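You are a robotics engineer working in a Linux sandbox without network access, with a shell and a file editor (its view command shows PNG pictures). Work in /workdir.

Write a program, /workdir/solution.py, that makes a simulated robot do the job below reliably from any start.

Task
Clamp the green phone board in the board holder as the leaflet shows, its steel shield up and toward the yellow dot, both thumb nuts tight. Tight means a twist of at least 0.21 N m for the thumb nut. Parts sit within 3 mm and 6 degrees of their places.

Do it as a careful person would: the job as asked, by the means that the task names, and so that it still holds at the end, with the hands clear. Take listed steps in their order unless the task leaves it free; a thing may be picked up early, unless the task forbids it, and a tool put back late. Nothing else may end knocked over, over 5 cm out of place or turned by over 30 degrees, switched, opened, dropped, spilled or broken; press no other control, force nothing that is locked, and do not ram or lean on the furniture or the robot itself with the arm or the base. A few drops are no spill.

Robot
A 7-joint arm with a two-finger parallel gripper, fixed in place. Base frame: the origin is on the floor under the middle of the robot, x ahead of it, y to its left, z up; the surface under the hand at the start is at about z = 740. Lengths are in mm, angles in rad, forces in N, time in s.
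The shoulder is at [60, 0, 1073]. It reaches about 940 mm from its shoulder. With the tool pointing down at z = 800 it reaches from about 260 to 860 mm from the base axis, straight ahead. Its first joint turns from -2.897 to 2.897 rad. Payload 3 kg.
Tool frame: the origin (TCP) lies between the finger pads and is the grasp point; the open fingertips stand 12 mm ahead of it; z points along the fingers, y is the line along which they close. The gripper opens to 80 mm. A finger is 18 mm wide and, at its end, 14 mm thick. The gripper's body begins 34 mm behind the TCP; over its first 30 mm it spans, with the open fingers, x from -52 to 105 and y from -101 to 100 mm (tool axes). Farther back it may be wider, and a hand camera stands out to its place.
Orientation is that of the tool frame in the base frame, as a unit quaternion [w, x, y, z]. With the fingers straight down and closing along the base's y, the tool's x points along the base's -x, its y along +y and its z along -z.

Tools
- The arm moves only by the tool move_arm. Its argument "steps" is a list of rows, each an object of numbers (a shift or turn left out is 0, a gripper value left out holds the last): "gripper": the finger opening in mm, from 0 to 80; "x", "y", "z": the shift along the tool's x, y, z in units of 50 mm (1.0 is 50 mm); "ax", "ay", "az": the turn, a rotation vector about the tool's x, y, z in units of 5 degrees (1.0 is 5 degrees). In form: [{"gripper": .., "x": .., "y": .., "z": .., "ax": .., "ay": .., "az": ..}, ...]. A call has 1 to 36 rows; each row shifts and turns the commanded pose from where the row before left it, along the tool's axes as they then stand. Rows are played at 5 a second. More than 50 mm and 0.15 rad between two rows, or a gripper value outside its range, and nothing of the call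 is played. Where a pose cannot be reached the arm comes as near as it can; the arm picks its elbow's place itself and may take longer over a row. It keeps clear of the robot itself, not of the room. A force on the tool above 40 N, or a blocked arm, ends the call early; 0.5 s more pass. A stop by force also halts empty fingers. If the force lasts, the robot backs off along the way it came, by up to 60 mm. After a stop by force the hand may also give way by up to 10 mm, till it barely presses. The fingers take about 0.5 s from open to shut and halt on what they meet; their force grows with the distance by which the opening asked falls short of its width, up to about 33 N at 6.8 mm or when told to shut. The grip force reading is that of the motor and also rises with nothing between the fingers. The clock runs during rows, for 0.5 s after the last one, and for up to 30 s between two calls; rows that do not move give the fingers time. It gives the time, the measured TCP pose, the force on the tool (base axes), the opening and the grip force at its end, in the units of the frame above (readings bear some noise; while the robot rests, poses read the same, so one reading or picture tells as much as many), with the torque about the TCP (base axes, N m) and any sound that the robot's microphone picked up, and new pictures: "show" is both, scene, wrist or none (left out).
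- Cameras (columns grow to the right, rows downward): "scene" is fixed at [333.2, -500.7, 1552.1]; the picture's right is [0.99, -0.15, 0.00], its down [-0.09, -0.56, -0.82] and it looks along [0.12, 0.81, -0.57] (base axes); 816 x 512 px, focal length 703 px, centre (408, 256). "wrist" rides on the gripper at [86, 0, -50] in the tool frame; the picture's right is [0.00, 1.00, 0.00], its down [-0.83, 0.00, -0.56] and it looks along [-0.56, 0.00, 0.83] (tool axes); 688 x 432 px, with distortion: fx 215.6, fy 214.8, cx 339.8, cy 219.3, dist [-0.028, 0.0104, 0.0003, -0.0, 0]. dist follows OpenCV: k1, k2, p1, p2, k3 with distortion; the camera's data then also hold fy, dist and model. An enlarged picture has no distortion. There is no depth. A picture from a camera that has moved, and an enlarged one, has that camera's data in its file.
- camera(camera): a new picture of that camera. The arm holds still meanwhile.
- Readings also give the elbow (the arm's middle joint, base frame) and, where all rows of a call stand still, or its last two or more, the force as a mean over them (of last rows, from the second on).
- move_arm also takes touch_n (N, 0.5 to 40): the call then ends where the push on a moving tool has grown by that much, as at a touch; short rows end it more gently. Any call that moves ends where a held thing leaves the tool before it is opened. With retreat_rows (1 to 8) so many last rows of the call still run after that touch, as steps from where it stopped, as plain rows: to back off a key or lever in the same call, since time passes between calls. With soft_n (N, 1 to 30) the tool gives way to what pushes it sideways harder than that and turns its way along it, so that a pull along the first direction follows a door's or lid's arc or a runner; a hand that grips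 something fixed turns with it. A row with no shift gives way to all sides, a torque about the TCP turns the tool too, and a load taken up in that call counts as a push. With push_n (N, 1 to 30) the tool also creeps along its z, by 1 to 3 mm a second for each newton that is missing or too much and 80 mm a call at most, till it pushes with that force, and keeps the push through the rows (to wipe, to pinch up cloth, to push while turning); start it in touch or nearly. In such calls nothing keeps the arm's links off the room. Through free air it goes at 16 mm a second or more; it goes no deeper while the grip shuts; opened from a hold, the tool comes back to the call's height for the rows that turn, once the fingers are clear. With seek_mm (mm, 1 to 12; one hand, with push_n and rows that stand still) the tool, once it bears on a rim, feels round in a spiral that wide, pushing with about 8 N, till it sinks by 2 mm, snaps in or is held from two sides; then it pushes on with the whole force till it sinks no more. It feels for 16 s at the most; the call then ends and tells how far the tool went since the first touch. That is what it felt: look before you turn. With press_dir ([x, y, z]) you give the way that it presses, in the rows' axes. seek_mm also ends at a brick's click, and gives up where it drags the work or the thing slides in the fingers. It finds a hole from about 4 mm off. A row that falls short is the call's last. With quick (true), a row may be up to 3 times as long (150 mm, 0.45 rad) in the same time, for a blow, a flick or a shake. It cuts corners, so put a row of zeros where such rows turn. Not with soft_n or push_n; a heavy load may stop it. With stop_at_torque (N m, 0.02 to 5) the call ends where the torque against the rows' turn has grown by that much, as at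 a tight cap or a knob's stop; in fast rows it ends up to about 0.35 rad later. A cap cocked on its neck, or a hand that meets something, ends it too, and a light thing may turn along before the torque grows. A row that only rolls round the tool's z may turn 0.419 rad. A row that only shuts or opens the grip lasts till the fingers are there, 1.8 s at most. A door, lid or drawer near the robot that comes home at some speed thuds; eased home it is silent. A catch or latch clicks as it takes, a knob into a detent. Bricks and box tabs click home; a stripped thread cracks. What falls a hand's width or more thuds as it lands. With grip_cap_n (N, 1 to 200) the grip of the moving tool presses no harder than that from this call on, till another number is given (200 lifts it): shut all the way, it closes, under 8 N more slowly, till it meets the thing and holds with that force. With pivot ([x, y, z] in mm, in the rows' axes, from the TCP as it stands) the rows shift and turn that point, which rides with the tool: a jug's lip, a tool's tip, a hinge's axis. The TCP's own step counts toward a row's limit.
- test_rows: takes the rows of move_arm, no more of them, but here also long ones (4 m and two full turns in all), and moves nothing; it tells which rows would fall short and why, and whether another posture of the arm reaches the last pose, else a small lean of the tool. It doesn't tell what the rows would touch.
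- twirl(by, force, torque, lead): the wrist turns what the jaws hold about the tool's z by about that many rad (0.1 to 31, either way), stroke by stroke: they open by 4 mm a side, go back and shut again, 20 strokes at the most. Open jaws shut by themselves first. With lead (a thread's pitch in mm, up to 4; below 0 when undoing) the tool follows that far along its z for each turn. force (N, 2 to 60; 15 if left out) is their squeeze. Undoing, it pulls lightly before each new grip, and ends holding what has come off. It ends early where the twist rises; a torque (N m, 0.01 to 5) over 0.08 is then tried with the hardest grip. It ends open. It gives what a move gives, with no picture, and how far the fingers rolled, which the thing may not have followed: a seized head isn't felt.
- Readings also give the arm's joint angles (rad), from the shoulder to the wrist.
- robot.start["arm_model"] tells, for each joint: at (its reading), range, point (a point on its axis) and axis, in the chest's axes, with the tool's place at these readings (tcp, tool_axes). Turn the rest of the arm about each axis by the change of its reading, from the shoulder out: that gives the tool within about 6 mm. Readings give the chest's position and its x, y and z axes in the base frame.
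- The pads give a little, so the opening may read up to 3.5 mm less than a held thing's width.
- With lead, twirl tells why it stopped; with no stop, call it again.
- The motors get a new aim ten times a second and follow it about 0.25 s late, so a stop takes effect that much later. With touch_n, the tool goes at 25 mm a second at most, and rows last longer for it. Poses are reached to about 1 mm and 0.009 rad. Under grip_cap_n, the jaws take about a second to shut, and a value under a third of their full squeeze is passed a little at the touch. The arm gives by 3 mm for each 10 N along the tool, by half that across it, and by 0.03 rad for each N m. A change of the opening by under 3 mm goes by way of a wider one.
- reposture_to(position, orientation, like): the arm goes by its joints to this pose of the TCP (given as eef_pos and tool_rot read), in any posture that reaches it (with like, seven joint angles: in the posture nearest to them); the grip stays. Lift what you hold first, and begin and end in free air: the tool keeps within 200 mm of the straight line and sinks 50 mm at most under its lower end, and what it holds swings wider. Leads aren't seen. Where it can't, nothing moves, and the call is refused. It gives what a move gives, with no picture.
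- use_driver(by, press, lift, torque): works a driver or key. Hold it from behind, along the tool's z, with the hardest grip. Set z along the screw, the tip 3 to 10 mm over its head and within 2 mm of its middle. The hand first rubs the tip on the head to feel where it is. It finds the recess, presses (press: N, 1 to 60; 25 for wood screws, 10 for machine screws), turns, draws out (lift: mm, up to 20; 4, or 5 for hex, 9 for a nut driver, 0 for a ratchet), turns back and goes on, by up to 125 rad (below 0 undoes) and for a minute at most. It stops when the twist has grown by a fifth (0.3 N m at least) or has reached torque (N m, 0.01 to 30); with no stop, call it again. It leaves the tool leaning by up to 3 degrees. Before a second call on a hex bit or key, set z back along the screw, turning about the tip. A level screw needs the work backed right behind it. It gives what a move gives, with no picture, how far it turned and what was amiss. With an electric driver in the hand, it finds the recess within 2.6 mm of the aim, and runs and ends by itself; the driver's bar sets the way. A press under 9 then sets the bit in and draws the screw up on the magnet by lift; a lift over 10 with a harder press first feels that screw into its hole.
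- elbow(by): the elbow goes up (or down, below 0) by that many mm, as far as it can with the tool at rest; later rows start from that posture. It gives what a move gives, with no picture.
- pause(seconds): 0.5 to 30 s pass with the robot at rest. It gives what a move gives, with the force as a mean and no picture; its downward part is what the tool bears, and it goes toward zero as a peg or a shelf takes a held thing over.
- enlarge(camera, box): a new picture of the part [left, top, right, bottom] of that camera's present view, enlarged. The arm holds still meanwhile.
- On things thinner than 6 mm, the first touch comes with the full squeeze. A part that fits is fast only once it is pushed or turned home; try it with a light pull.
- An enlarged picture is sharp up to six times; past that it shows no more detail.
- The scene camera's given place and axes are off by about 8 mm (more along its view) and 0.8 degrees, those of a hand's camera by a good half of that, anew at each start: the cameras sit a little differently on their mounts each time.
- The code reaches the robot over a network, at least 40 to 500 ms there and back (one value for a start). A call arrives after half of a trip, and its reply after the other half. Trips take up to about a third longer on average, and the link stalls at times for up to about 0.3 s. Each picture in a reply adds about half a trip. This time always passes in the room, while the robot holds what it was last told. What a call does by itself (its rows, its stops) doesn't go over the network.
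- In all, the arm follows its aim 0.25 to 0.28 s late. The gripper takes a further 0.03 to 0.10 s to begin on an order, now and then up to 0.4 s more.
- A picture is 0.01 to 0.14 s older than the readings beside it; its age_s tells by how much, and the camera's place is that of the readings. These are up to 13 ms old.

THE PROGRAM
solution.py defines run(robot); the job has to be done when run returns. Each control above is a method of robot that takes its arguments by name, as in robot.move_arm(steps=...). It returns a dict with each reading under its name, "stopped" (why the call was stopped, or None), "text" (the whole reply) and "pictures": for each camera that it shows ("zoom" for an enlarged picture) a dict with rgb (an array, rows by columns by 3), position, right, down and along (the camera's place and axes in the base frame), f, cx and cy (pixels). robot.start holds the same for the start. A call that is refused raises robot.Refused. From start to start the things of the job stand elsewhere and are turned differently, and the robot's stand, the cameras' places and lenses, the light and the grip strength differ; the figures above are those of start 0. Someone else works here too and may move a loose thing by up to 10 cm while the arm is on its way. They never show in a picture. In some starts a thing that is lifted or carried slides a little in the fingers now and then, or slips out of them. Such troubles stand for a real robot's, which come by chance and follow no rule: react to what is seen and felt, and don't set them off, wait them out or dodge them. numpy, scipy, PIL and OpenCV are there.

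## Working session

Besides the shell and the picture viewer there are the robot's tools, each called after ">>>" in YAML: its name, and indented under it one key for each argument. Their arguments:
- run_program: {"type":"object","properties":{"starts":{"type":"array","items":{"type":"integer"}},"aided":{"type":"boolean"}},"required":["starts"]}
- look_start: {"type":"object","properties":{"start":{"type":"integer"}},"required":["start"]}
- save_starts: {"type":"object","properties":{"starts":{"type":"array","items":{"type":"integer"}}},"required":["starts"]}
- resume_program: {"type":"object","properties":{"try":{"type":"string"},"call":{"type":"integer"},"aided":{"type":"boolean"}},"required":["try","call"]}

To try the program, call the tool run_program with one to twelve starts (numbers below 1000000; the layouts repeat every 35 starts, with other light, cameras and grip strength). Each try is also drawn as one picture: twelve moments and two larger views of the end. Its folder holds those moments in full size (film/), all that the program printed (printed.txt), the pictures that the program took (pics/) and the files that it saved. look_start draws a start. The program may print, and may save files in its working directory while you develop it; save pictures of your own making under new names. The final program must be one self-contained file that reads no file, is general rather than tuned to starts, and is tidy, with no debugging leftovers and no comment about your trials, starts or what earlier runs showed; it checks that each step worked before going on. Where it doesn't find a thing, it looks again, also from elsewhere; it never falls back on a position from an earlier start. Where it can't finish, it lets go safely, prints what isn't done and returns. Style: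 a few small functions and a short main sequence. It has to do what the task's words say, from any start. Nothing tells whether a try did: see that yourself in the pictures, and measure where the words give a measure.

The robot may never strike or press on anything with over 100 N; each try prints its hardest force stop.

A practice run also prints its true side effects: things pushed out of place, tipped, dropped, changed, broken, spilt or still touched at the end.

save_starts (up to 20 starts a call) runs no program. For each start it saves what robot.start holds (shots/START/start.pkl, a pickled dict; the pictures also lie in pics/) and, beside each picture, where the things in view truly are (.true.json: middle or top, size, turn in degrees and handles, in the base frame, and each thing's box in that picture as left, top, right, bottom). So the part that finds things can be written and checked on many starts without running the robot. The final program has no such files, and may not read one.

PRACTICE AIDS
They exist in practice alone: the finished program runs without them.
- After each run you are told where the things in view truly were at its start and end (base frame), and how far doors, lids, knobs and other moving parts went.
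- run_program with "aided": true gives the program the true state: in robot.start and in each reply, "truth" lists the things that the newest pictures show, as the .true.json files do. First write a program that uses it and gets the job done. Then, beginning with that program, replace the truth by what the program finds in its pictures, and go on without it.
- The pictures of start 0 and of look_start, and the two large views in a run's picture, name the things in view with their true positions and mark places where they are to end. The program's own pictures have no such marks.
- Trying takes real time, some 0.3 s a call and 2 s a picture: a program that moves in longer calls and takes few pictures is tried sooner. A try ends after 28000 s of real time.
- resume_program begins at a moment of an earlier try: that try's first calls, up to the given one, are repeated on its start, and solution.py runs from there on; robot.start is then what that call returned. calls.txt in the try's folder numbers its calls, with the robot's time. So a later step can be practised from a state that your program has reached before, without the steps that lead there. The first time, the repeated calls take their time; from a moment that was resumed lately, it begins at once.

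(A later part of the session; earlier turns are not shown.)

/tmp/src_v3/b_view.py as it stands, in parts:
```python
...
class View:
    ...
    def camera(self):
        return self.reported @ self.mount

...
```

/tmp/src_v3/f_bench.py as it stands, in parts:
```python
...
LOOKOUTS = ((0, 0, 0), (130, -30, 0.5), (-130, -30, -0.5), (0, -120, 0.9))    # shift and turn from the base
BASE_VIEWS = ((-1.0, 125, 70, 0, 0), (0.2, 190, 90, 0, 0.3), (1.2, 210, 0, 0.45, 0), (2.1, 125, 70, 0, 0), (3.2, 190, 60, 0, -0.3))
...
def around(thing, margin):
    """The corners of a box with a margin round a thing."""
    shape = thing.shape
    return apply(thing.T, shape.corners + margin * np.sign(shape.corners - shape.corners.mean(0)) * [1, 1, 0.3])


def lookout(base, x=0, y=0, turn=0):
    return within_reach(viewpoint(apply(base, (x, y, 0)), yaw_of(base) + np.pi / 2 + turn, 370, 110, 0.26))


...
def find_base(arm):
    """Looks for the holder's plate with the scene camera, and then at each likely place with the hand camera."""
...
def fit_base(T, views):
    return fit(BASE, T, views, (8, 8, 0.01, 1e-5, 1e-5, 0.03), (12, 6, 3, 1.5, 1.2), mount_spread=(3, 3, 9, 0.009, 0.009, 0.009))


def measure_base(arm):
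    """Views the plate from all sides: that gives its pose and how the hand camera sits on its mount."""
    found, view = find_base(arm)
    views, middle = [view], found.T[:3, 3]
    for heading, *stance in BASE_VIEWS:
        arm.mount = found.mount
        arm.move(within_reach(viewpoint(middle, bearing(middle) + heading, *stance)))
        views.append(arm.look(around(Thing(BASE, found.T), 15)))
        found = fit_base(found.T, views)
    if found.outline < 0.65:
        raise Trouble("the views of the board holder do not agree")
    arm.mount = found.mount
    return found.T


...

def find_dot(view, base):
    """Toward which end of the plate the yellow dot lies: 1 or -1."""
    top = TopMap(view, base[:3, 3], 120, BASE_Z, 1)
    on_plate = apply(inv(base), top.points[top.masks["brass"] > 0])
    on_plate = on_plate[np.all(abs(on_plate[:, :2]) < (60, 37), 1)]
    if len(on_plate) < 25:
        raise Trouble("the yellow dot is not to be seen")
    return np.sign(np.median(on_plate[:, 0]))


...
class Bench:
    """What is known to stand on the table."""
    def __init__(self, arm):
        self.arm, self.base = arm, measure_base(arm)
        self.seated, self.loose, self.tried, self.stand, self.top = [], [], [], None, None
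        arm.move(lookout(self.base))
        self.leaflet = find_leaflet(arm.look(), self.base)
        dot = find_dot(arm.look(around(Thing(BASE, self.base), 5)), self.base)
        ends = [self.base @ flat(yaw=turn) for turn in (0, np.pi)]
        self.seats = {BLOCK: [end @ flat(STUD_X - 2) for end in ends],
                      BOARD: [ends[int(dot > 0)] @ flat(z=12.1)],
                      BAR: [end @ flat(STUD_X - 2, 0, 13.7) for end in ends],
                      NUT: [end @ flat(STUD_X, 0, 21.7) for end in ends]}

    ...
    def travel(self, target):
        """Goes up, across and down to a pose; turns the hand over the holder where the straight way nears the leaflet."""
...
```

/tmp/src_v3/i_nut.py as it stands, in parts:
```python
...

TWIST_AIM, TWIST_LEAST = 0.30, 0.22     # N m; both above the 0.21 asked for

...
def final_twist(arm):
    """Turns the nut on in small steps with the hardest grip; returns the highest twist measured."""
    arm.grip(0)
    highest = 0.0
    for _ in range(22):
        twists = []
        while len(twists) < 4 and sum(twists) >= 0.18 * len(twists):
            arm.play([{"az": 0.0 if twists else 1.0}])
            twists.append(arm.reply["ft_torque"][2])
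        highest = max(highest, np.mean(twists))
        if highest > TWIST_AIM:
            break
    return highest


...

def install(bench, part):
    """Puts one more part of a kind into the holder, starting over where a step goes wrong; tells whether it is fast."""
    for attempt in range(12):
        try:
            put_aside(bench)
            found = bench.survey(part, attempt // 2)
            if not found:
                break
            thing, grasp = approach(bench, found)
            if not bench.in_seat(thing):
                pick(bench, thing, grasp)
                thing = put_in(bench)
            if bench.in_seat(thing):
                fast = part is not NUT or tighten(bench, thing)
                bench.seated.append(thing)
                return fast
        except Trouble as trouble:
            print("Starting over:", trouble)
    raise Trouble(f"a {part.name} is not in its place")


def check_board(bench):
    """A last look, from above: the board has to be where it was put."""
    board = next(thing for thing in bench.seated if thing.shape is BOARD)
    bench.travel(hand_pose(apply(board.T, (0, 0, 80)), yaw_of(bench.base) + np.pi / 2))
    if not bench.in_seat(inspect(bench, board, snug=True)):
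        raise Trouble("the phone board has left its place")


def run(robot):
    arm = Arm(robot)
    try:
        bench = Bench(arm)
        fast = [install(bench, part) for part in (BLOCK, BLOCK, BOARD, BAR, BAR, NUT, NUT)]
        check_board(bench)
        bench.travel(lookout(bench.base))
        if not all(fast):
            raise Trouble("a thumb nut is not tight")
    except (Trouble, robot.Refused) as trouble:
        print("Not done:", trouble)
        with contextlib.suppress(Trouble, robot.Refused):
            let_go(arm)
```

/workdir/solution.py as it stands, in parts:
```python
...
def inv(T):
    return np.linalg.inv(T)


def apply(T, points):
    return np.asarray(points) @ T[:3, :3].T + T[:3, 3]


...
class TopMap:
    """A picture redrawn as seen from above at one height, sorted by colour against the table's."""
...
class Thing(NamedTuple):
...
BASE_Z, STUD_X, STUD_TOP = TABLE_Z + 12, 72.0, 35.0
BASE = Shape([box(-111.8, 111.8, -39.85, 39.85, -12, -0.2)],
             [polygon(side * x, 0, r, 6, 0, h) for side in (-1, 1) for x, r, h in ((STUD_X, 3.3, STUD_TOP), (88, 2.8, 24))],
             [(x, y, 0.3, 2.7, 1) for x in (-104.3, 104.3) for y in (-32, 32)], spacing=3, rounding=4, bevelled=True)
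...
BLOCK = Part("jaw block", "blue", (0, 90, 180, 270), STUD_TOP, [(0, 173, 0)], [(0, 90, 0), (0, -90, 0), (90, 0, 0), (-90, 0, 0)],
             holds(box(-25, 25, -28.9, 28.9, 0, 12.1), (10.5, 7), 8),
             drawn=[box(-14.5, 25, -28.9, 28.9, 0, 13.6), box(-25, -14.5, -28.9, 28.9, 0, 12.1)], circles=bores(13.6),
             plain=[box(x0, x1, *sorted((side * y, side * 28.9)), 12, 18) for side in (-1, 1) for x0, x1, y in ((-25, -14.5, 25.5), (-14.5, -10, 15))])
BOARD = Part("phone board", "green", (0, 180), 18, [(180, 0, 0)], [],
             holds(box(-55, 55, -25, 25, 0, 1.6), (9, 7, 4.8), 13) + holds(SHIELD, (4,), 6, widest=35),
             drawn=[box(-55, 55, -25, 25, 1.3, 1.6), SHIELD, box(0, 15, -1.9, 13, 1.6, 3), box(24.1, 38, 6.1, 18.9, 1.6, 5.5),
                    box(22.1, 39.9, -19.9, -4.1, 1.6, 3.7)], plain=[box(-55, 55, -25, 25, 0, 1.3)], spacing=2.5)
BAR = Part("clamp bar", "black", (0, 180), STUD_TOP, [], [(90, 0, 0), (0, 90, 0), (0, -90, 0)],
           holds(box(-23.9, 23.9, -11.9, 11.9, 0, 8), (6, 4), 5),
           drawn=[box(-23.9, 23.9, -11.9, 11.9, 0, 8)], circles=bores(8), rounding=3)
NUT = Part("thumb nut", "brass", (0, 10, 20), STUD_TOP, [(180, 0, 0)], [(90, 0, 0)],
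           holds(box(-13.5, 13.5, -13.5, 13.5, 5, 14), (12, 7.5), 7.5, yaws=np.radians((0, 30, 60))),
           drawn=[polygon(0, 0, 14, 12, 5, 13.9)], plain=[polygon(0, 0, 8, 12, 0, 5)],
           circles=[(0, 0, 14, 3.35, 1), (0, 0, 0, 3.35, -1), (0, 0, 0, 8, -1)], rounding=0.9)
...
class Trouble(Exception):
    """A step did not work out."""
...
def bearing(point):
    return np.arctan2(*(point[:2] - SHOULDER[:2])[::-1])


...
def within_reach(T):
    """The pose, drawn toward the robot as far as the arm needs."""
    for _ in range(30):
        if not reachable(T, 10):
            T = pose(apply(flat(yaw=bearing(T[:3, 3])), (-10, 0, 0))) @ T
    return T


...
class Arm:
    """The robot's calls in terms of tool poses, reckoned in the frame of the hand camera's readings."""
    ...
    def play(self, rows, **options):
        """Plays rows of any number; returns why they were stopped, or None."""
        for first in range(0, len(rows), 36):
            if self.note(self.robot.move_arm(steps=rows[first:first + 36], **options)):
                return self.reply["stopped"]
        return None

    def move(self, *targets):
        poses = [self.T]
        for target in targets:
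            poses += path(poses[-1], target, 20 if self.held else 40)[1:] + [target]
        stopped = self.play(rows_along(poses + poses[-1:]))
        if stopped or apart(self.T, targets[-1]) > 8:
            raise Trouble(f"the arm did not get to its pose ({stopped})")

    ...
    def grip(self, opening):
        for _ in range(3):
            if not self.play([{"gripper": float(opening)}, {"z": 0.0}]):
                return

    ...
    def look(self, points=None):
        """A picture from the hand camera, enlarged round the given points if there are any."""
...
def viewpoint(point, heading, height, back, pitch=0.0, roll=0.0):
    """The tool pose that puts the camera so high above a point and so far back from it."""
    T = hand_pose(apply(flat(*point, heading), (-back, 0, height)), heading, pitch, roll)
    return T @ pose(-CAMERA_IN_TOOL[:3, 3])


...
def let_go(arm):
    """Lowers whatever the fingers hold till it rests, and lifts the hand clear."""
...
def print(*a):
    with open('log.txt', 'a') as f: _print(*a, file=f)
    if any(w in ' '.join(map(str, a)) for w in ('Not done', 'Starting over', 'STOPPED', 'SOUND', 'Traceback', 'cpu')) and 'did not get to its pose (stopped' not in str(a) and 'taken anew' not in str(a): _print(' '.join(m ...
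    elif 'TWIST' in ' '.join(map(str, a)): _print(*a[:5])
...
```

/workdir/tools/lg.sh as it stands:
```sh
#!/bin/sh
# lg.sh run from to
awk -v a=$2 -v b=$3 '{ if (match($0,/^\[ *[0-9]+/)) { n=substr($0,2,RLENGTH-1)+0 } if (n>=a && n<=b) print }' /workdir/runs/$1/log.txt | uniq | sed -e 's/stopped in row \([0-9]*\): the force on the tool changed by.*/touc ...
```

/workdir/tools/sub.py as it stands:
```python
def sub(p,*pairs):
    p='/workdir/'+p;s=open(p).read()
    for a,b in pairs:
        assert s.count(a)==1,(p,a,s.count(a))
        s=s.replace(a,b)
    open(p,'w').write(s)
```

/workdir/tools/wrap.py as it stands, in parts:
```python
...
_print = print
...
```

>>> run_program:
  starts: [72,73,74,76,77,78,79,80,83,86,88,89]

```text
start 72: the program ran to its end; ended at 861 s after 390 calls; force stops 0; side effects: none; picture: runs/021_start72/film.png
truly, at the start (base frame, mm): jaw block middle [593.0, 645.0, 749.0], turned 57.0 degrees; clamp bar middle [555.0, 342.0, 744.0], turned 70.0 degrees; jaw block middle [734.0, 332.0, 749.0], turned -47.0 degrees; clamp bar middle [587.0, 261.0, 744.0], turned -47.0 degrees; green phone board middle [474.0, 407.0, 755.0], turned -48.0 degrees; thumb nut middle [548.0, 484.0, 747.0], turned 28.0 degrees; thumb nut middle [693.0, 391.0, 747.0], turned 174.0 degrees
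truly, at the end (base frame, mm): jaw block middle [643.0, 474.0, 761.0], turned -44.0 degrees; clamp bar middle [544.0, 573.0, 770.0], turned 135.0 degrees; jaw block middle [545.0, 573.0, 761.0], turned 135.0 degrees; clamp bar middle [643.0, 473.0, 770.0], turned -44.0 degrees; green phone board middle [594.0, 523.0, 767.0], turned -45.0 degrees; thumb nut middle [645.0, 472.0, 780.0], turned 55.0 degrees; thumb nut middle [543.0, 574.0, 780.0], turned -151.0 degrees; board holder leaflet middle [829.0, 672.0, 873.0], turned -41.0 degrees
[278  559.0] TWIST 0.258 ff 29.8
[384  847.7] TWIST 0.295 ff 28.9
[390  860.6] cpu 42

start 73: the program ran to its end; ended at 786 s after 371 calls; force stops 0; side effects: none; picture: runs/021_start73/film.png
truly, at the start (base frame, mm): jaw block middle [568.0, 522.0, 749.0], turned 3.0 degrees; clamp bar middle [597.0, 172.0, 744.0], turned 155.0 degrees; jaw block middle [787.0, 154.0, 749.0], turned -13.0 degrees; clamp bar middle [670.0, 255.0, 744.0], turned 100.0 degrees; green phone board middle [468.0, 297.0, 755.0], turned -38.0 degrees; thumb nut middle [695.0, 422.0, 747.0], turned -125.0 degrees; thumb nut middle [309.0, 422.0, 747.0], turned 105.0 degrees
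truly, at the end (base frame, mm): jaw block middle [545.0, 432.0, 761.0], turned 135.0 degrees; clamp bar middle [643.0, 332.0, 770.0], turned -44.0 degrees; jaw block middle [644.0, 332.0, 761.0], turned -45.0 degrees; clamp bar middle [544.0, 432.0, 770.0], turned 135.0 degrees; green phone board middle [594.0, 383.0, 767.0], turned -45.0 degrees; thumb nut middle [543.0, 433.0, 780.0], turned -101.0 degrees; thumb nut middle [645.0, 331.0, 780.0], turned 83.0 degrees; board holder leaflet middle [791.0, 552.0, 873.0], turned -39.0 degrees
[262  507.3] TWIST 0.27 ff 21.5
[365  774.5] TWIST 0.277 ff 25.5
[371  785.7] cpu 40

start 74: the program ran to its end; ended at 844 s after 351 calls; force stops 0; side effects: none; picture: runs/021_start74/film.png
truly, at the start (base frame, mm): jaw block middle [323.0, 469.0, 749.0], turned 55.0 degrees; clamp bar middle [218.0, 457.0, 744.0], turned 71.0 degrees; jaw block middle [599.0, 163.0, 749.0], turned 38.0 degrees; clamp bar middle [612.0, 480.0, 744.0], turned -103.0 degrees; green phone board middle [455.0, 281.0, 750.0], turned -37.0 degrees; thumb nut middle [520.0, 562.0, 747.0], turned -43.0 degrees; thumb nut middle [553.0, 231.0, 747.0], turned 161.0 degrees
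truly, at the end (base frame, mm): jaw block middle [573.0, 403.0, 761.0], turned -45.0 degrees; clamp bar middle [474.0, 502.0, 770.0], turned 135.0 degrees; jaw block middle [474.0, 502.0, 761.0], turned 135.0 degrees; clamp bar middle [573.0, 403.0, 770.0], turned -45.0 degrees; green phone board middle [524.0, 453.0, 767.0], turned -45.0 degrees; thumb nut middle [574.0, 402.0, 780.0], turned -31.0 degrees; thumb nut middle [472.0, 503.0, 780.0], turned 172.0 degrees; board holder leaflet middle [745.0, 576.0, 873.0], turned -50.0 degrees
[254  556.7] TWIST 0.248 ff 20.6
[345  830.9] TWIST 0.23 ff 21.3
[351  843.4] cpu 40

start 76: the program ran to its end; ended at 875 s after 339 calls; force stops 0; side effects: none; picture: runs/021_start76/film.png
truly, at the start (base frame, mm): jaw block middle [625.0, 559.0, 749.0], turned 75.0 degrees; clamp bar middle [454.0, 437.0, 744.0], turned -33.0 degrees; jaw block middle [784.0, 310.0, 749.0], turned -145.0 degrees; clamp bar middle [668.0, 257.0, 744.0], turned -76.0 degrees; green phone board middle [557.0, 314.0, 755.0], turned -64.0 degrees; thumb nut middle [521.0, 560.0, 747.0], turned 163.0 degrees; thumb nut middle [790.0, 219.0, 747.0], turned 174.0 degrees
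truly, at the end (base frame, mm): jaw block middle [580.0, 466.0, 761.0], turned 135.0 degrees; clamp bar middle [581.0, 467.0, 770.0], turned 138.0 degrees; jaw block middle [679.0, 368.0, 761.0], turned -45.0 degrees; clamp bar middle [679.0, 368.0, 770.0], turned -45.0 degrees; green phone board middle [630.0, 417.0, 767.0], turned -45.0 degrees; thumb nut middle [579.0, 468.0, 780.0], turned 173.0 degrees; thumb nut middle [680.0, 366.0, 780.0], turned 23.0 degrees; board holder leaflet middle [830.0, 595.0, 873.0], turned -40.0 degrees
[261  591.6] TWIST 0.268 ff 31.6
[333  863.1] TWIST 0.375 ff 32.4
[339  874.9] cpu 37

start 77: the program ran to its end; ended at 848 s after 344 calls; force stops 0; side effects: none; picture: runs/021_start77/film.png
truly, at the start (base frame, mm): jaw block middle [416.0, 692.0, 749.0], turned 99.0 degrees; clamp bar middle [309.0, 567.0, 744.0], turned -175.0 degrees; jaw block middle [518.0, 321.0, 749.0], turned 139.0 degrees; clamp bar middle [682.0, 448.0, 744.0], turned 162.0 degrees; green phone board middle [450.0, 444.0, 752.0], turned -33.0 degrees; thumb nut middle [267.0, 525.0, 747.0], turned -114.0 degrees; thumb nut middle [567.0, 561.0, 747.0], turned -125.0 degrees
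truly, at the end (base frame, mm): jaw block middle [538.0, 509.0, 761.0], turned -45.0 degrees; clamp bar middle [439.0, 608.0, 770.0], turned 135.0 degrees; jaw block middle [439.0, 608.0, 761.0], turned 135.0 degrees; clamp bar middle [538.0, 509.0, 770.0], turned -45.0 degrees; green phone board middle [489.0, 558.0, 767.0], turned -45.0 degrees; thumb nut middle [437.0, 609.0, 780.0], turned -155.0 degrees; thumb nut middle [539.0, 508.0, 780.0], turned -37.0 degrees; board holder leaflet middle [698.0, 756.0, 873.0], turned -36.0 degrees
Starting over: the phone board is not seen where it should be
[271  579.3] TWIST 0.445 ff 45.3
[338  836.8] TWIST 0.363 ff 45.2
[344  848.2] cpu 61

start 78: the program ran to its end; ended at 801 s after 354 calls; force stops 0; side effects: none; picture: runs/021_start78/film.png
truly, at the start (base frame, mm): jaw block middle [714.0, 364.0, 749.0], turned -101.0 degrees; clamp bar middle [350.0, 528.0, 744.0], turned -101.0 degrees; jaw block middle [606.0, 149.0, 749.0], turned 112.0 degrees; clamp bar middle [483.0, 534.0, 744.0], turned -99.0 degrees; green phone board middle [491.0, 255.0, 751.0], turned -38.0 degrees; thumb nut middle [525.0, 367.0, 747.0], turned -56.0 degrees; thumb nut middle [356.0, 427.0, 747.0], turned 122.0 degrees
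truly, at the end (base frame, mm): jaw block middle [609.0, 368.0, 761.0], turned -46.0 degrees; clamp bar middle [509.0, 467.0, 770.0], turned 135.0 degrees; jaw block middle [509.0, 467.0, 761.0], turned 136.0 degrees; clamp bar middle [609.0, 368.0, 770.0], turned -45.0 degrees; green phone board middle [560.0, 417.0, 767.0], turned -45.0 degrees; thumb nut middle [610.0, 366.0, 780.0], turned -33.0 degrees; thumb nut middle [508.0, 468.0, 780.0], turned 82.0 degrees; board holder leaflet middle [748.0, 600.0, 873.0], turned -40.0 degrees
[ 71   98.9]   STOPPED move_arm stopped in row 7: the held thing left the tool; the commanded pose is now the measured one
Starting over: the jaw block did not come along
[218  312.0]   STOPPED move_arm stopped in row 7: the held thing left the tool; the commanded pose is now the measured one
Starting over: the thumb nut did not come along
[283  552.7] TWIST 0.32 ff 36.7
[348  790.2] TWIST 0.315 ff 37.0
[354  800.7] cpu 54

start 79: the program ran to its end; ended at 779 s after 344 calls; force stops 0; side effects: none; picture: runs/021_start79/film.png
truly, at the start (base frame, mm): jaw block middle [378.0, 704.0, 749.0], turned 88.0 degrees; clamp bar middle [521.0, 725.0, 744.0], turned -76.0 degrees; jaw block middle [599.0, 313.0, 749.0], turned -49.0 degrees; clamp bar middle [503.0, 340.0, 744.0], turned 135.0 degrees; green phone board middle [427.0, 483.0, 755.0], turned -39.0 degrees; thumb nut middle [533.0, 480.0, 747.0], turned -19.0 degrees; thumb nut middle [291.0, 548.0, 747.0], turned -156.0 degrees
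truly, at the end (base frame, mm): jaw block middle [474.0, 644.0, 761.0], turned 135.0 degrees; clamp bar middle [573.0, 544.0, 770.0], turned -45.0 degrees; jaw block middle [573.0, 544.0, 761.0], turned -45.0 degrees; clamp bar middle [474.0, 643.0, 770.0], turned 135.0 degrees; green phone board middle [524.0, 594.0, 767.0], turned -45.0 degrees; thumb nut middle [574.0, 543.0, 780.0], turned -8.0 degrees; thumb nut middle [472.0, 645.0, 780.0], turned 174.0 degrees; board holder leaflet middle [771.0, 728.0, 873.0], turned -35.0 degrees
Starting over: the jaw block is not seen where it should be
[255  514.0] TWIST 0.31 ff 40.6
[338  769.5] TWIST 0.405 ff 40.8
[344  779.4] cpu 56

start 80: the program ran to its end; ended at 798 s after 306 calls; force stops 0; side effects: none; picture: runs/021_start80/film.png
truly, at the start (base frame, mm): jaw block middle [672.0, 439.0, 749.0], turned 36.0 degrees; clamp bar middle [794.0, 425.0, 744.0], turned -15.0 degrees; jaw block middle [848.0, 106.0, 749.0], turned -115.0 degrees; clamp bar middle [731.0, 153.0, 744.0], turned 22.0 degrees; green phone board middle [598.0, 302.0, 755.0], turned -78.0 degrees; thumb nut middle [829.0, 280.0, 747.0], turned 175.0 degrees; thumb nut middle [637.0, 122.0, 747.0], turned 45.0 degrees
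truly, at the end (base frame, mm): jaw block middle [740.0, 370.0, 761.0], turned 90.0 degrees; clamp bar middle [740.0, 230.0, 770.0], turned -90.0 degrees; jaw block middle [740.0, 230.0, 761.0], turned -90.0 degrees; clamp bar middle [740.0, 370.0, 770.0], turned 90.0 degrees; green phone board middle [741.0, 300.0, 767.0], turned -90.0 degrees; thumb nut middle [740.0, 228.0, 780.0], turned 35.0 degrees; thumb nut middle [740.0, 372.0, 780.0], turned 36.0 degrees; board holder leaflet middle [1021.0, 334.0, 873.0], turned -91.0 degrees
Starting over: the jaw block is not seen where it should be
[236  538.6] TWIST 0.31 ff 32.1
[300  785.7] TWIST 0.33 ff 32.3
[306  797.8] cpu 58

start 83: the program ran to its end; ended at 1186 s after 531 calls; force stops 0; side effects: none; picture: runs/021_start83/film.png
truly, at the start (base frame, mm): jaw block middle [470.0, 744.0, 749.0], turned -62.0 degrees; clamp bar middle [399.0, 546.0, 744.0], turned -22.0 degrees; jaw block middle [671.0, 323.0, 749.0], turned -60.0 degrees; clamp bar middle [431.0, 363.0, 744.0], turned 125.0 degrees; green phone board middle [515.0, 430.0, 751.0], turned -44.0 degrees; thumb nut middle [312.0, 563.0, 747.0], turned 126.0 degrees; thumb nut middle [678.0, 464.0, 747.0], turned -53.0 degrees
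truly, at the end (base frame, mm): jaw block middle [608.0, 508.0, 761.0], turned -45.0 degrees; clamp bar middle [509.0, 608.0, 770.0], turned 135.0 degrees; jaw block middle [509.0, 608.0, 761.0], turned 134.0 degrees; clamp bar middle [608.0, 510.0, 770.0], turned -45.0 degrees; green phone board middle [558.0, 557.0, 767.0], turned -45.0 degrees; thumb nut middle [508.0, 610.0, 780.0], turned 144.0 degrees; thumb nut middle [610.0, 508.0, 780.0], turned 125.0 degrees; board holder leaflet middle [773.0, 735.0, 873.0], turned -36.0 degrees
[268  573.0] TWIST 0.213 ff 20.3
[324  702.7] TWIST 0.22 ff 24.7
[372  773.2] TWIST 0.208 ff 22.8
[424  887.0] TWIST 0.227 ff 24.0
[525 1173.2] TWIST 0.235 ff 24.3
[531 1186.0] cpu 42

start 86: the program ran to its end; ended at 824 s after 345 calls; force stops 0; side effects: none; picture: runs/021_start86/film.png
truly, at the start (base frame, mm): jaw block middle [431.0, 679.0, 749.0], turned 178.0 degrees; clamp bar middle [639.0, 628.0, 744.0], turned 157.0 degrees; jaw block middle [687.0, 436.0, 749.0], turned -5.0 degrees; clamp bar middle [756.0, 353.0, 744.0], turned 14.0 degrees; green phone board middle [437.0, 426.0, 755.0], turned -20.0 degrees; thumb nut middle [514.0, 525.0, 747.0], turned 14.0 degrees; thumb nut middle [657.0, 366.0, 747.0], turned 147.0 degrees
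truly, at the end (base frame, mm): jaw block middle [509.0, 609.0, 761.0], turned 136.0 degrees; clamp bar middle [510.0, 608.0, 770.0], turned 135.0 degrees; jaw block middle [608.0, 509.0, 761.0], turned -45.0 degrees; clamp bar middle [608.0, 509.0, 770.0], turned -44.0 degrees; green phone board middle [559.0, 559.0, 767.0], turned -45.0 degrees; thumb nut middle [610.0, 508.0, 780.0], turned -155.0 degrees; thumb nut middle [508.0, 610.0, 780.0], turned 170.0 degrees; board holder leaflet middle [788.0, 715.0, 873.0], turned -51.0 degrees
Starting over: the jaw block is not seen where it should be
[257  549.1] TWIST 0.337 ff 32.1
[339  813.8] TWIST 0.37 ff 31.8
[345  824.1] cpu 66

start 88: the program ran to its end; ended at 814 s after 402 calls; force stops 0; side effects: none; picture: runs/021_start88/film.png
truly, at the start (base frame, mm): jaw block middle [458.0, 491.0, 749.0], turned 53.0 degrees; clamp bar middle [555.0, 575.0, 744.0], turned 133.0 degrees; jaw block middle [709.0, 386.0, 749.0], turned 158.0 degrees; clamp bar middle [554.0, 398.0, 744.0], turned -15.0 degrees; green phone board middle [418.0, 363.0, 752.0], turned -48.0 degrees; thumb nut middle [389.0, 608.0, 747.0], turned -180.0 degrees; thumb nut middle [289.0, 509.0, 747.0], turned 4.0 degrees
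truly, at the end (base frame, mm): jaw block middle [573.0, 474.0, 761.0], turned -45.0 degrees; clamp bar middle [474.0, 572.0, 770.0], turned 134.0 degrees; jaw block middle [474.0, 573.0, 761.0], turned 135.0 degrees; clamp bar middle [573.0, 473.0, 770.0], turned -44.0 degrees; green phone board middle [523.0, 524.0, 767.0], turned -45.0 degrees; thumb nut middle [472.0, 574.0, 780.0], turned 144.0 degrees; thumb nut middle [574.0, 472.0, 780.0], turned 146.0 degrees; board holder leaflet middle [774.0, 646.0, 873.0], turned -47.0 degrees
[289  525.8] TWIST 0.23 ff 26.8
[396  802.3] TWIST 0.285 ff 27.1
[402  814.2] cpu 50

start 89: the program ran to its end; ended at 744 s after 290 calls; force stops 0; side effects: none; picture: runs/021_start89/film.png
truly, at the start (base frame, mm): jaw block middle [324.0, 587.0, 749.0], turned 13.0 degrees; clamp bar middle [296.0, 486.0, 744.0], turned -133.0 degrees; jaw block middle [661.0, 470.0, 749.0], turned -160.0 degrees; clamp bar middle [717.0, 361.0, 744.0], turned -86.0 degrees; green phone board middle [379.0, 441.0, 754.0], turned -76.0 degrees; thumb nut middle [419.0, 713.0, 747.0], turned -24.0 degrees; thumb nut middle [563.0, 231.0, 747.0], turned 119.0 degrees
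truly, at the end (base frame, mm): jaw block middle [573.0, 474.0, 761.0], turned -46.0 degrees; clamp bar middle [474.0, 573.0, 770.0], turned 135.0 degrees; jaw block middle [474.0, 573.0, 761.0], turned 135.0 degrees; clamp bar middle [573.0, 473.0, 770.0], turned -44.0 degrees; green phone board middle [524.0, 524.0, 767.0], turned -45.0 degrees; thumb nut middle [574.0, 472.0, 780.0], turned 171.0 degrees; thumb nut middle [472.0, 574.0, 780.0], turned 150.0 degrees; board holder leaflet middle [683.0, 730.0, 873.0], turned -40.0 degrees
[219  491.2] TWIST 0.408 ff 29.9
[284  731.4] TWIST 0.348 ff 29.8
[290  743.5] cpu 38
```

```bash
cd /workdir; tools/lg.sh 021_start83 195 531 420 | grep "twirl\|TWIST\|height\|SEATED"; cat tools/exp.sh; ls tools; grep -n "twirl" runs/021_start83/calls.txt
```

```text
[209 354.8] nut height 6.03 guess 5.98 q=0.86/0.98
[213 359.2] twirl 13.998 6 None
[216 415.4] nut height 3.65 guess 3.8 q=0.87/0.98
[219 418.5] twirl 13.998 6 None
[222 475.5] nut height 1.4 guess 1.42 q=0.87/0.82
[225 478.6] twirl 9.634 6 the twist at the wrist rose to the torque asked for
[228 529.8] nut height -0.24 guess 0 q=0.85/0.80
[268 573.0] TWIST 0.213 ff 20.3 |26.6 -0.01 |25.8 -0.11 |25.6 0.22 0.05 |25.6 0.28 0.08 0.13 |26.3 0.24 0.24 0.17 0.11 |26.5 0.23 0.19 0.16 0.14 |27.0 0.22 0.09 |27.5 0.17 |27.5 0.03 |27.0 0.02 |26.8 -0.02 |26.1 -0.12 |25.5 0.12 |26.2 0.27 0.19 0.2 0.19 |26.7 0.18 0.07 |26.8 0.05 |27.4 0.17 |27.4 0.08 |27.1 0.04 |26.9 -0.11 |26.0 -0.12 |25.6 -0.06
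[271 577.9] nut height -0.08 guess -0.24 q=0.87/0.82
[276 583.6] twirl 13.998 7 None
[279 655.4] nut height 0.02 guess 0 q=0.87/0.82
[324 702.7] TWIST 0.22 ff 24.7 |27.5 0.04 |26.9 0.01 |26.5 -0.14 |25.6 -0.11 |25.6 0.3 0.21 0.15 0.19 |26.1 0.3 0.25 0.15 0.15 |26.9 0.22 0.15 0.06 |27.2 0.18 0.12 |27.3 0.14 |27.3 0.11 |26.9 0.02 |26.7 -0.02 |26.0 -0.16 |25.4 0.32 0.19 0.19 0.09 |25.9 0.35 0.15 0.27 0.11 |26.8 0.28 0.24 0.11 0.09 |27.0 0.15 |27.1 0.11 |27.1 0.07 |27.1 0.0 |26.8 -0.01 |25.9 -0.15
[327 709.2] nut height -0.29 guess 0.02 q=0.87/0.82
[332 714.9] twirl 1.1 2 the twist at the wrist rose to the torque asked for
[335 735.2] nut height -0.24 guess 0 q=0.88/0.83
[372 773.2] TWIST 0.208 ff 22.8 |27.3 0.16 |27.1 0.04 |26.6 -0.02 |26.0 -0.09 |25.6 0.13 |25.9 0.26 0.21 0.16 0.2 |26.5 0.22 0.13 |27.3 0.25 0.11 0.12 |27.3 0.15 |27.3 0.06 |27.4 0.04 |26.9 0.01 |26.4 -0.06 |25.8 0.06 |25.9 0.24 0.19 0.2 0.17 |26.4 0.23 0.2 0.21 0.03 |26.9 0.18 0.09 |27.5 0.15 |27.5 0.05 |27.3 0.06 |26.7 -0.02 |26.4 -0.11
[375 778.1] nut height -0.34 guess -0.24 q=0.87/0.82
[380 783.8] twirl 6.283 7 the twist at the wrist rose to the torque asked for
[383 845.0] nut height -0.16 guess 0 q=0.87/0.82
[424 887.0] TWIST 0.227 ff 24.0 |27.4 0.08 |26.6 0.05 |27.0 -0.08 |26.2 -0.08 |25.4 -0.1 |25.9 0.31 0.2 0.2 0.2 |26.3 0.21 0.13 |26.8 0.27 0.18 0.06 |27.2 0.21 0.07 |27.1 0.04 |27.3 0.08 |26.8 -0.01 |26.4 0.01 |25.9 -0.13 |26.0 0.31 0.17 0.18 0.21 |26.4 0.29 0.14 0.17 0.18 |26.7 0.18 0.08 |26.9 0.2 0.1 |27.4 0.1 |27.4 0.04 |26.9 0.08 |26.3 -0.1
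[427 892.3] nut height -0.19 guess -0.16 q=0.87/0.82
[427 892.3] SEATED thumb nut True [-72.09 0.12 27.68 119.61 0.23 -0.39] q=0.87/0.82
[456 944.0] nut height 5.91 guess 6.07 q=0.85/0.98
[461 949.9] twirl 13.998 6 None
[464 1006.2] nut height 3.59 guess 3.68 q=0.85/0.98
[469 1012.0] twirl 13.998 6 None
[472 1068.4] nut height 1.2 guess 1.37 q=0.86/0.81
[477 1074.2] twirl 9.809 6 the twist at the wrist rose to the torque asked for
[480 1125.4] nut height 0.22 guess 0 q=0.87/0.82
[525 1173.2] TWIST 0.235 ff 24.3 |27.2 0.06 |26.9 0.03 |27.1 0.01 |26.2 -0.03 |25.4 -0.08 |25.4 0.22 0.18 0.13 |25.7 0.33 0.12 0.13 0.16 |25.9 0.34 0.24 0.18 0.18 |26.9 0.25 0.11 0.17 |27.1 0.15 |27.4 0.17 |27.4 0.14 |26.9 0.05 |26.8 0.0 |26.3 -0.13 |25.6 0.17 |25.9 0.33 0.18 0.13 0.24 |26.4 0.22 0.24 0.13 0.09 |26.6 0.25 0.16 0.07 |27.1 0.15 |27.1 0.12 |27.0 0.03
[528 1178.9] nut height 0.14 guess 0.22 q=0.87/0.82
[528 1178.9] SEATED thumb nut True [ 71.51 -0.04 27.77 -116.24 0.08 0.31] q=0.87/0.82
#!/bin/sh
cd /workdir; cat src/*.py tools/wrap.py $1 > solution.py; python -c "import solution"; rm -rf __pycache__
ba0.py
boards.pkl
boards2.pkl
build.sh
bundle.pkl
bundle.py
bundle2.pkl
bundle2.py
cal6.pkl
cal6.py
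cal7.py
dbg.py
e1.py
e2.py
e3.py
e4.py
e5.py
e_res.py
exp.sh
flip0.py
layouts.pkl
lg.sh
mkres.py
mont.py
mot.py
plan_far.py
plan_stats.py
reco.py
rect0.py
seated.py
stand.py
stand2.py
sub.py
t1.py
t2.py
t3.py
t4.py
t5.py
t6.py
wrap.py
213:213 410.1 s twirl
219:219 470.2 s twirl
225:225 525.8 s twirl
276:276 649.8 s twirl
332:332 729.8 s twirl
380:380 841.2 s twirl
461:461 1000.4 s twirl
469:469 1062.5 s twirl
477:477 1121.2 s twirl
```

```bash
cd /workdir; cat > tools/e6.py <<'EOF'

def run(robot):
    def yaw():
        r = robot.camera(camera="wrist")
        t = r["truth"]; t = t["things"] if isinstance(t, dict) else t
        return [(round(x["yaw"], 1), x["centre"][2]) for x in t if x["name"] == "thumb nut" and x["centre"][0] > 590]
    _print("start", yaw())
    r = robot.twirl(by=6.0, force=15, torque=0.2, lead=1); _print("twirl", r["fingers rolled"], r["stopped"], yaw(), r["joint angles"][-1])
    robot.move_arm(steps=[{"gripper": 42.0}] + [{"az": -4.0}] * 4 + [{"az": 0.0}])
    robot.move_arm(steps=[{"gripper": 0.0}, {"z": 0.0}])
    out = []
    for k in range(50):
        r = robot.move_arm(steps=[{"az": 1.0}])
        y = yaw()
        out.append(f"{y[0][0] if y else None}:{r['ft_torque'][2]}")
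    _print(" ".join(out))
EOF
tools/exp.sh tools/e6.py; sed -n 470,478p runs/021_start83/calls.txt
```

```text
470 1064.2 s move_arm
471 1068.4 s move_arm
472 1068.6 s enlarge
473 1070.2 s move_arm
474 1071.6 s move_arm
475 1072.9 s move_arm
476 1074.2 s move_arm
477 1121.2 s twirl
478 1122.9 s move_arm
```

>>> resume_program:
  try: "021_start83"
  call: 476
  aided: true

```text
start 83: the program ran to its end; ended at 1171 s after 105 calls; force stops 0; side effects: bc nut1 is still touched; picture: runs/022_start83/film.png
truly, at the start (base frame, mm): jaw block middle [470.0, 744.0, 749.0], turned -62.0 degrees; clamp bar middle [399.0, 546.0, 744.0], turned -22.0 degrees; jaw block middle [671.0, 323.0, 749.0], turned -60.0 degrees; clamp bar middle [431.0, 363.0, 744.0], turned 125.0 degrees; green phone board middle [515.0, 430.0, 751.0], turned -44.0 degrees; thumb nut middle [312.0, 563.0, 747.0], turned 126.0 degrees; thumb nut middle [678.0, 464.0, 747.0], turned -53.0 degrees
truly, at the end (base frame, mm): jaw block middle [608.0, 508.0, 761.0], turned -45.0 degrees; clamp bar middle [509.0, 608.0, 770.0], turned 135.0 degrees; jaw block middle [509.0, 608.0, 761.0], turned 134.0 degrees; clamp bar middle [608.0, 510.0, 770.0], turned -45.0 degrees; green phone board middle [558.0, 557.0, 767.0], turned -45.0 degrees; thumb nut middle [508.0, 610.0, 780.0], turned 144.0 degrees; thumb nut middle [610.0, 508.0, 780.0], turned 127.0 degrees; board holder leaflet middle [773.0, 735.0, 873.0], turned -36.0 degrees
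start [(-17.0, 782.0)]
twirl 6.004 None [(-8.0, 781.0)] -0.904
-14.0:-0.04 -19.0:0.0 -24.0:-0.02 -29.0:-0.03 -35.0:0.02 -40.0:0.02 -45.0:0.03 -60.0:-0.01 -64.0:0.03 -69.0:-0.02 -74.0:0.01 -79.0:-0.03 -84.0:0.03 -89.0:-0.02 -94.0:0.03 -99.0:-0.04 -104.0:0.03 -109.0:0.04 -114.0:0.02 -119.0:-0.01 -124.0:0.01 -129.0:0.02 -134.0:-0.01 -139.0:0.01 -144.0:0.01 -149.0:-0.02 -154.0:-0.02 -159.0:0.01 -164.0:0.0 -169.0:0.02 -174.0:0.01 -179.0:-0.01 176.0:0.02 171.0:-0.01 166.0:0.03 161.0:0.01 156.0:0.05 151.0:0.12 146.0:0.1 142.0:0.14 137.0:0.18 133.0:0.26 129.0:0.37 127.0:0.26 127.0:0.25 127.0:0.19 127.0:0.11 127.0:0.06 127.0:0.01 127.0:-0.07
```

```bash
cd /workdir; cat > /tmp/ed.py <<'EOF'
exec(open('/workdir/tools/sub.py').read())
sub('src/i_nut.py',
('''    """Turns the nut on in small steps with the hardest grip; returns the highest twist measured."""
    arm.grip(0)
    highest = 0.0
    for _ in range(22):
        twists = []
        while len(twists) < 4 and sum(twists) >= 0.18 * len(twists):
            arm.play([{"az": 0.0 if twists else 1.0}])
            twists.append(arm.reply["ft_torque"][2])
        highest = max(highest, np.mean(twists))
        if highest > TWIST_AIM:
            break
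    return highest
''','''    """Turns the nut on in small steps with the hardest grip; returns the highest mean twist of three steps in a row."""
    arm.grip(0)
    twists, highest = [0.0, 0.0], 0.0
    while len(twists) < 24 and highest < TWIST_AIM:
        arm.play([{"az": 1.0}])
        twists.append(arm.reply["ft_torque"][2])
        highest = max(highest, np.mean(twists[-3:]))
    return highest
'''),
('''TWIST_AIM, TWIST_LEAST = 0.30, 0.22 ''','''TWIST_AIM, TWIST_LEAST = 0.32, 0.24 '''),
('''    arm = Arm(robot)
    try:
        bench = Bench(arm)
        fast = [install(bench, part) for part in (BLOCK, BLOCK, BOARD, BAR, BAR, NUT, NUT)]
        check_board(bench)
        bench.travel(lookout(bench.base))
        if not all(fast):
            raise Trouble("a thumb nut is not tight")
    except (Trouble, robot.Refused) as trouble:
        print("Not done:", trouble)
        with contextlib.suppress(Trouble, robot.Refused):
            let_go(arm)
''','''    arm, undone = Arm(robot), list(ORDER)
    try:
        bench = Bench(arm)
        for part in ORDER:
            if install(bench, part):
                undone.remove(part)
        check_board(bench)
        bench.travel(lookout(bench.base))
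    except (Trouble, robot.Refused) as trouble:
        print("Not done:", trouble)
        with contextlib.suppress(Trouble, robot.Refused):
            let_go(arm)
    if undone:
        print("Not done: still loose are", ", ".join(part.name for part in undone))
'''),
('''def install(bench, part):''','''ORDER = (BLOCK, BLOCK, BOARD, BAR, BAR, NUT, NUT)


def install(bench, part):'''))
sub('src/f_bench.py',
('''    found, view = find_base(arm)
    views, middle = [view], found.T[:3, 3]
    for heading, *stance in BASE_VIEWS:
        arm.mount = found.mount
        arm.move(within_reach(viewpoint(middle, bearing(middle) + heading, *stance)))
        views.append(arm.look(around(Thing(BASE, found.T), 15)))
        found = fit_base(found.T, views)
    if found.outline < 0.65:
        raise Trouble("the views of the board holder do not agree")
    arm.mount = found.mount
    return found.T
''','''    for turn in (0, 0.2, -0.2):
        found, view = find_base(arm)
        views, middle = [view], found.T[:3, 3]
        for heading, *stance in BASE_VIEWS:
            arm.mount = found.mount
            arm.move(within_reach(viewpoint(middle, bearing(middle) + heading + turn, *stance)))
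            views.append(arm.look(around(Thing(BASE, found.T), 15)))
            found = fit_base(found.T, views)
        arm.mount = found.mount if found.outline > 0.65 else np.eye(4)
        if found.outline > 0.65:
            return found.T
    raise Trouble("the views of the board holder do not agree")
'''),
('''def find_dot(view, base):
    """Toward which end of the plate the yellow dot lies: 1 or -1."""
    top = TopMap(view, base[:3, 3], 120, BASE_Z, 1)
    on_plate = apply(inv(base), top.points[top.masks["brass"] > 0])
    on_plate = on_plate[np.all(abs(on_plate[:, :2]) < (60, 37), 1)]
    if len(on_plate) < 25:
        raise Trouble("the yellow dot is not to be seen")
    return np.sign(np.median(on_plate[:, 0]))
''','''def find_dot(arm, base):
    """Toward which end of the plate the yellow dot lies: 1 or -1."""
    for shift in LOOKOUTS:
        arm.move(lookout(base, *shift))
        top = TopMap(arm.look(around(Thing(BASE, base), 5)), base[:3, 3], 120, BASE_Z, 1)
        on_plate = apply(inv(base), top.points[top.masks["brass"] > 0])
        on_plate = on_plate[np.all(abs(on_plate[:, :2]) < (60, 37), 1)]
        if len(on_plate) > 25:
            return np.sign(np.median(on_plate[:, 0]))
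    raise Trouble("the yellow dot is not to be seen")
'''),
('''        dot = find_dot(arm.look(around(Thing(BASE, self.base), 5)), self.base)
''','''        dot = find_dot(arm, self.base)
'''))
EOF
python /tmp/ed.py; tools/build.sh dev; python -m pyflakes solution.py 2>&1 | head; awk 'length>140' src/*.py
```

```text
1150 solution.py
python3.13: No module named pyflakes
             plain=[box(x0, x1, *sorted((side * y, side * 28.9)), 12, 18) for side in (-1, 1) for x0, x1, y in ((-25, -14.5, 25.5), (-14.5, -10, 15))])
            pixels, across, offsets, strengths, scale = edge_candidates(view, apply(now, points), shape.edges[keep, 1] @ now[:3, :3].T, reach)
    edge = max(edges, key=lambda T: np.mean(top.at(top.masks["table"], apply(T, strip * [1, -1, 1])) - top.at(top.masks["table"], apply(T, strip))))
        return any(thing.shape is part and np.linalg.norm(np.cross(thing.T[:3, 3] - eye, unit(T[:3, 3] - eye))) < within for thing in self.things())
        return [thing for thing in (Thing(BASE, self.base), self.leaflet, self.stand, *self.seated, *self.loose) if thing and thing is not but]
        above = raised(grasp.hand_for(thing), 55) if grasp else within_reach(hand_pose(thing.T[:3, 3] + (0, 0, 90), bearing(thing.T[:3, 3]) + 2))
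```

```bash
cd /workdir; tools/lg.sh 021_start78 60 110 170 | grep -v "settle\| grasp"; echo ...; tools/lg.sh 021_start78 205 250 170 | grep -v "settle\| grasp"
```

```text
[ 60 77.9] survey jaw block [('block', 147, 72, -12, -56), ('board', 66, -163, -4, 7, 8, 2), ('p bar', -226, -69, -12, -56), ('p bar', -137, 29, -12, -54), ('b nut', -151
[ 62 88.5] inspect [147.07 72.1 -12 -55.8 -0 0 ] moved [ 0.23 -0.27 -0 0.1 -0 0 ] q=0.90/0.99
[ 68 96.5] feel 4 off [ 0.99 -0.9 -0.88] F [0.0, -1.0, -1.0] [0.0, 0.01, 0.04] None
[ 71 98.9] STOPPED move_arm stopped in row 7: the held thing left the tool; the commanded pose is now the measured one
[ 71 101.5] feel 14 off [-0.1 -0.3 0.5] F [0.1, 0.9, 0.1] [0.01, 0.03, -0.02] stopped in row 7: the held thing left the tool; the commanded pose is now the measured one
Starting over: the jaw block did not come along
[ 71 101.5] LET GO q=0.90/0.99 [147.07 72.1 -12 -55.8 -0 0 ] 0.1 29.2 [ 147.55 72.03 27.42 34.18 0.01 -179.89]
[ 81 109.5] survey jaw block [('block', 148, 72, -12, -56), ('board', 66, -163, -4, 8, 8, 2), ('p bar', -226, -69, -12, -56), ('p bar', -137, 29, -12, -54), ('b nut', -15
[ 83 118.2] inspect [147.5 72.14 -12 -55.92 0 -0 ] moved [-0.07 -0.41 -0 -0.09 -0 -0 ] q=0.92/0.99
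[ 89 126.5] feel 4 off [ 0.13 -0.33 0.4 ] F [0.2, 0.1, -0.5] [-0.04, 0.02, 0.03] None
[ 91 129.7] feel 14 off [ 0.2 0 -1.5] F [0.0, 0.0, -1.0] [0.0, 0.02, 0.01] None
[ 92 129.7] hold [ 0.3 0.03 15.14 -90.21 -8.51 179.85] change [-0.31 0.13 -0.23 0.17 0.08 0.08] q=0.95/0.98 w 49.5
[ 94 133.7] hold [ 0.33 0.05 15.11 -90.21 -8.39 179.8 ] change [-0.01 -0.05 0.03 0.01 -0.05 -0.12] q=0.96/0.98 w 49.5
[ 98 140.4] feel 5 off [-0.17 -0.1 1.71] F [-0.1, 1.1, 0.6] [-0.04, 0.01, 0.0] touch 10
[101 143.0] inspect [69.95 -0.3 0.1 0.22 0.09 -0.31] moved [ 0.04 -0.13 -0.11 0.12 -0.04 -0.39] q=0.91/0.86
[101 143.0] SEATED jaw block True [69.95 -0.3 0.1 0.22 0.09 -0.31] q=0.91/0.86
[110 148.8] survey phone board [('board', 66, -163, -5, 7, 8, 2), ('p bar', -226, -69, -12, -56), ('p bar', -137, 29, -12, -54), ('b nut', -151, -136, -12, 62), ('b nut',
...
[208 294.6] survey thumb nut [('b nut', -150, -137, -12, 61), ('b nut', 12, -59, -12, 65)] stand [ -0.47 -149.97 -12 -179.99]
[210 302.2] inspect [-150.58 -136.04 -12 62.18 0 -0 ] moved [ 0.35 0.54 0 0.72 0 -0 ] q=0.85/0.97
[215 309.6] feel 4 off [ 1.41 0.3 -0.17] F [0.6, -0.1, -0.6] [-0.03, 0.03, 0.01] None
[218 312.0] STOPPED move_arm stopped in row 7: the held thing left the tool; the commanded pose is now the measured one
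[218 314.3] feel 14 off [-1.5 0.2 -0.3] F [0.7, 0.3, -0.8] [-0.01, 0.0, 0.03] stopped in row 7: the held thing left the tool; the commanded pose is now the measured one
Starting over: the thumb nut did not come along
[218 314.3] LET GO q=0.85/0.97 [-150.58 -136.04 -12 62.18 0 -0 ] 0.0 29.2 [-151.49 -137.52 26.73 -57.25 0.29 -179.62]
[224 320.2] survey thumb nut [('b nut', -152, -137, -12, 61), ('b nut', 12, -59, -12, 65)] stand [ -0.47 -149.97 -12 -179.99]
[226 329.4] inspect [-152.2 -137.62 -12 61.88 -0 -0 ] moved [-0.54 0.14 0 0.41 -0 -0 ] q=0.81/0.94
[232 338.0] feel 4 off [ 0.84 0.3 -0.1 ] F [-0.3, -0.3, -0.2] [-0.02, 0.0, 0.01] None
[235 342.4] feel 14 off [-0.4 -0.1 0 ] F [0.3, 0.6, -1.1] [-0.01, -0.03, -0.03] None
[236 342.4] hold [ 0.1 0.36 13.7 -57.69 1.19 178.97] change [ 0.8 -0.35 0.71 -2.08 -1.37 -0.06] q=0.75/0.95 w 25.5
[238 346.2] hold [ 0 0.45 13.65 -57.13 1.15 178.71] change [ 0.14 -0.05 0.04 -0.57 -0.19 0.17] q=0.77/0.96 w 25.5
[241 350.4] feel 5 off [ 0.27 -0.36 7.66] F [1.4, 2.8, 0.8] [-0.01, -0.04, -0.01] touch 5
[244 352.8] inspect [-72.32 -0.42 27.61 55 -0.36 -0.56] moved [-0.73 0.45 -0.25 -4.89 -0.21 -0.72] q=0.86/0.95
[247 357.4] nut height 6.07 guess 5.91 q=0.88/0.98
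```

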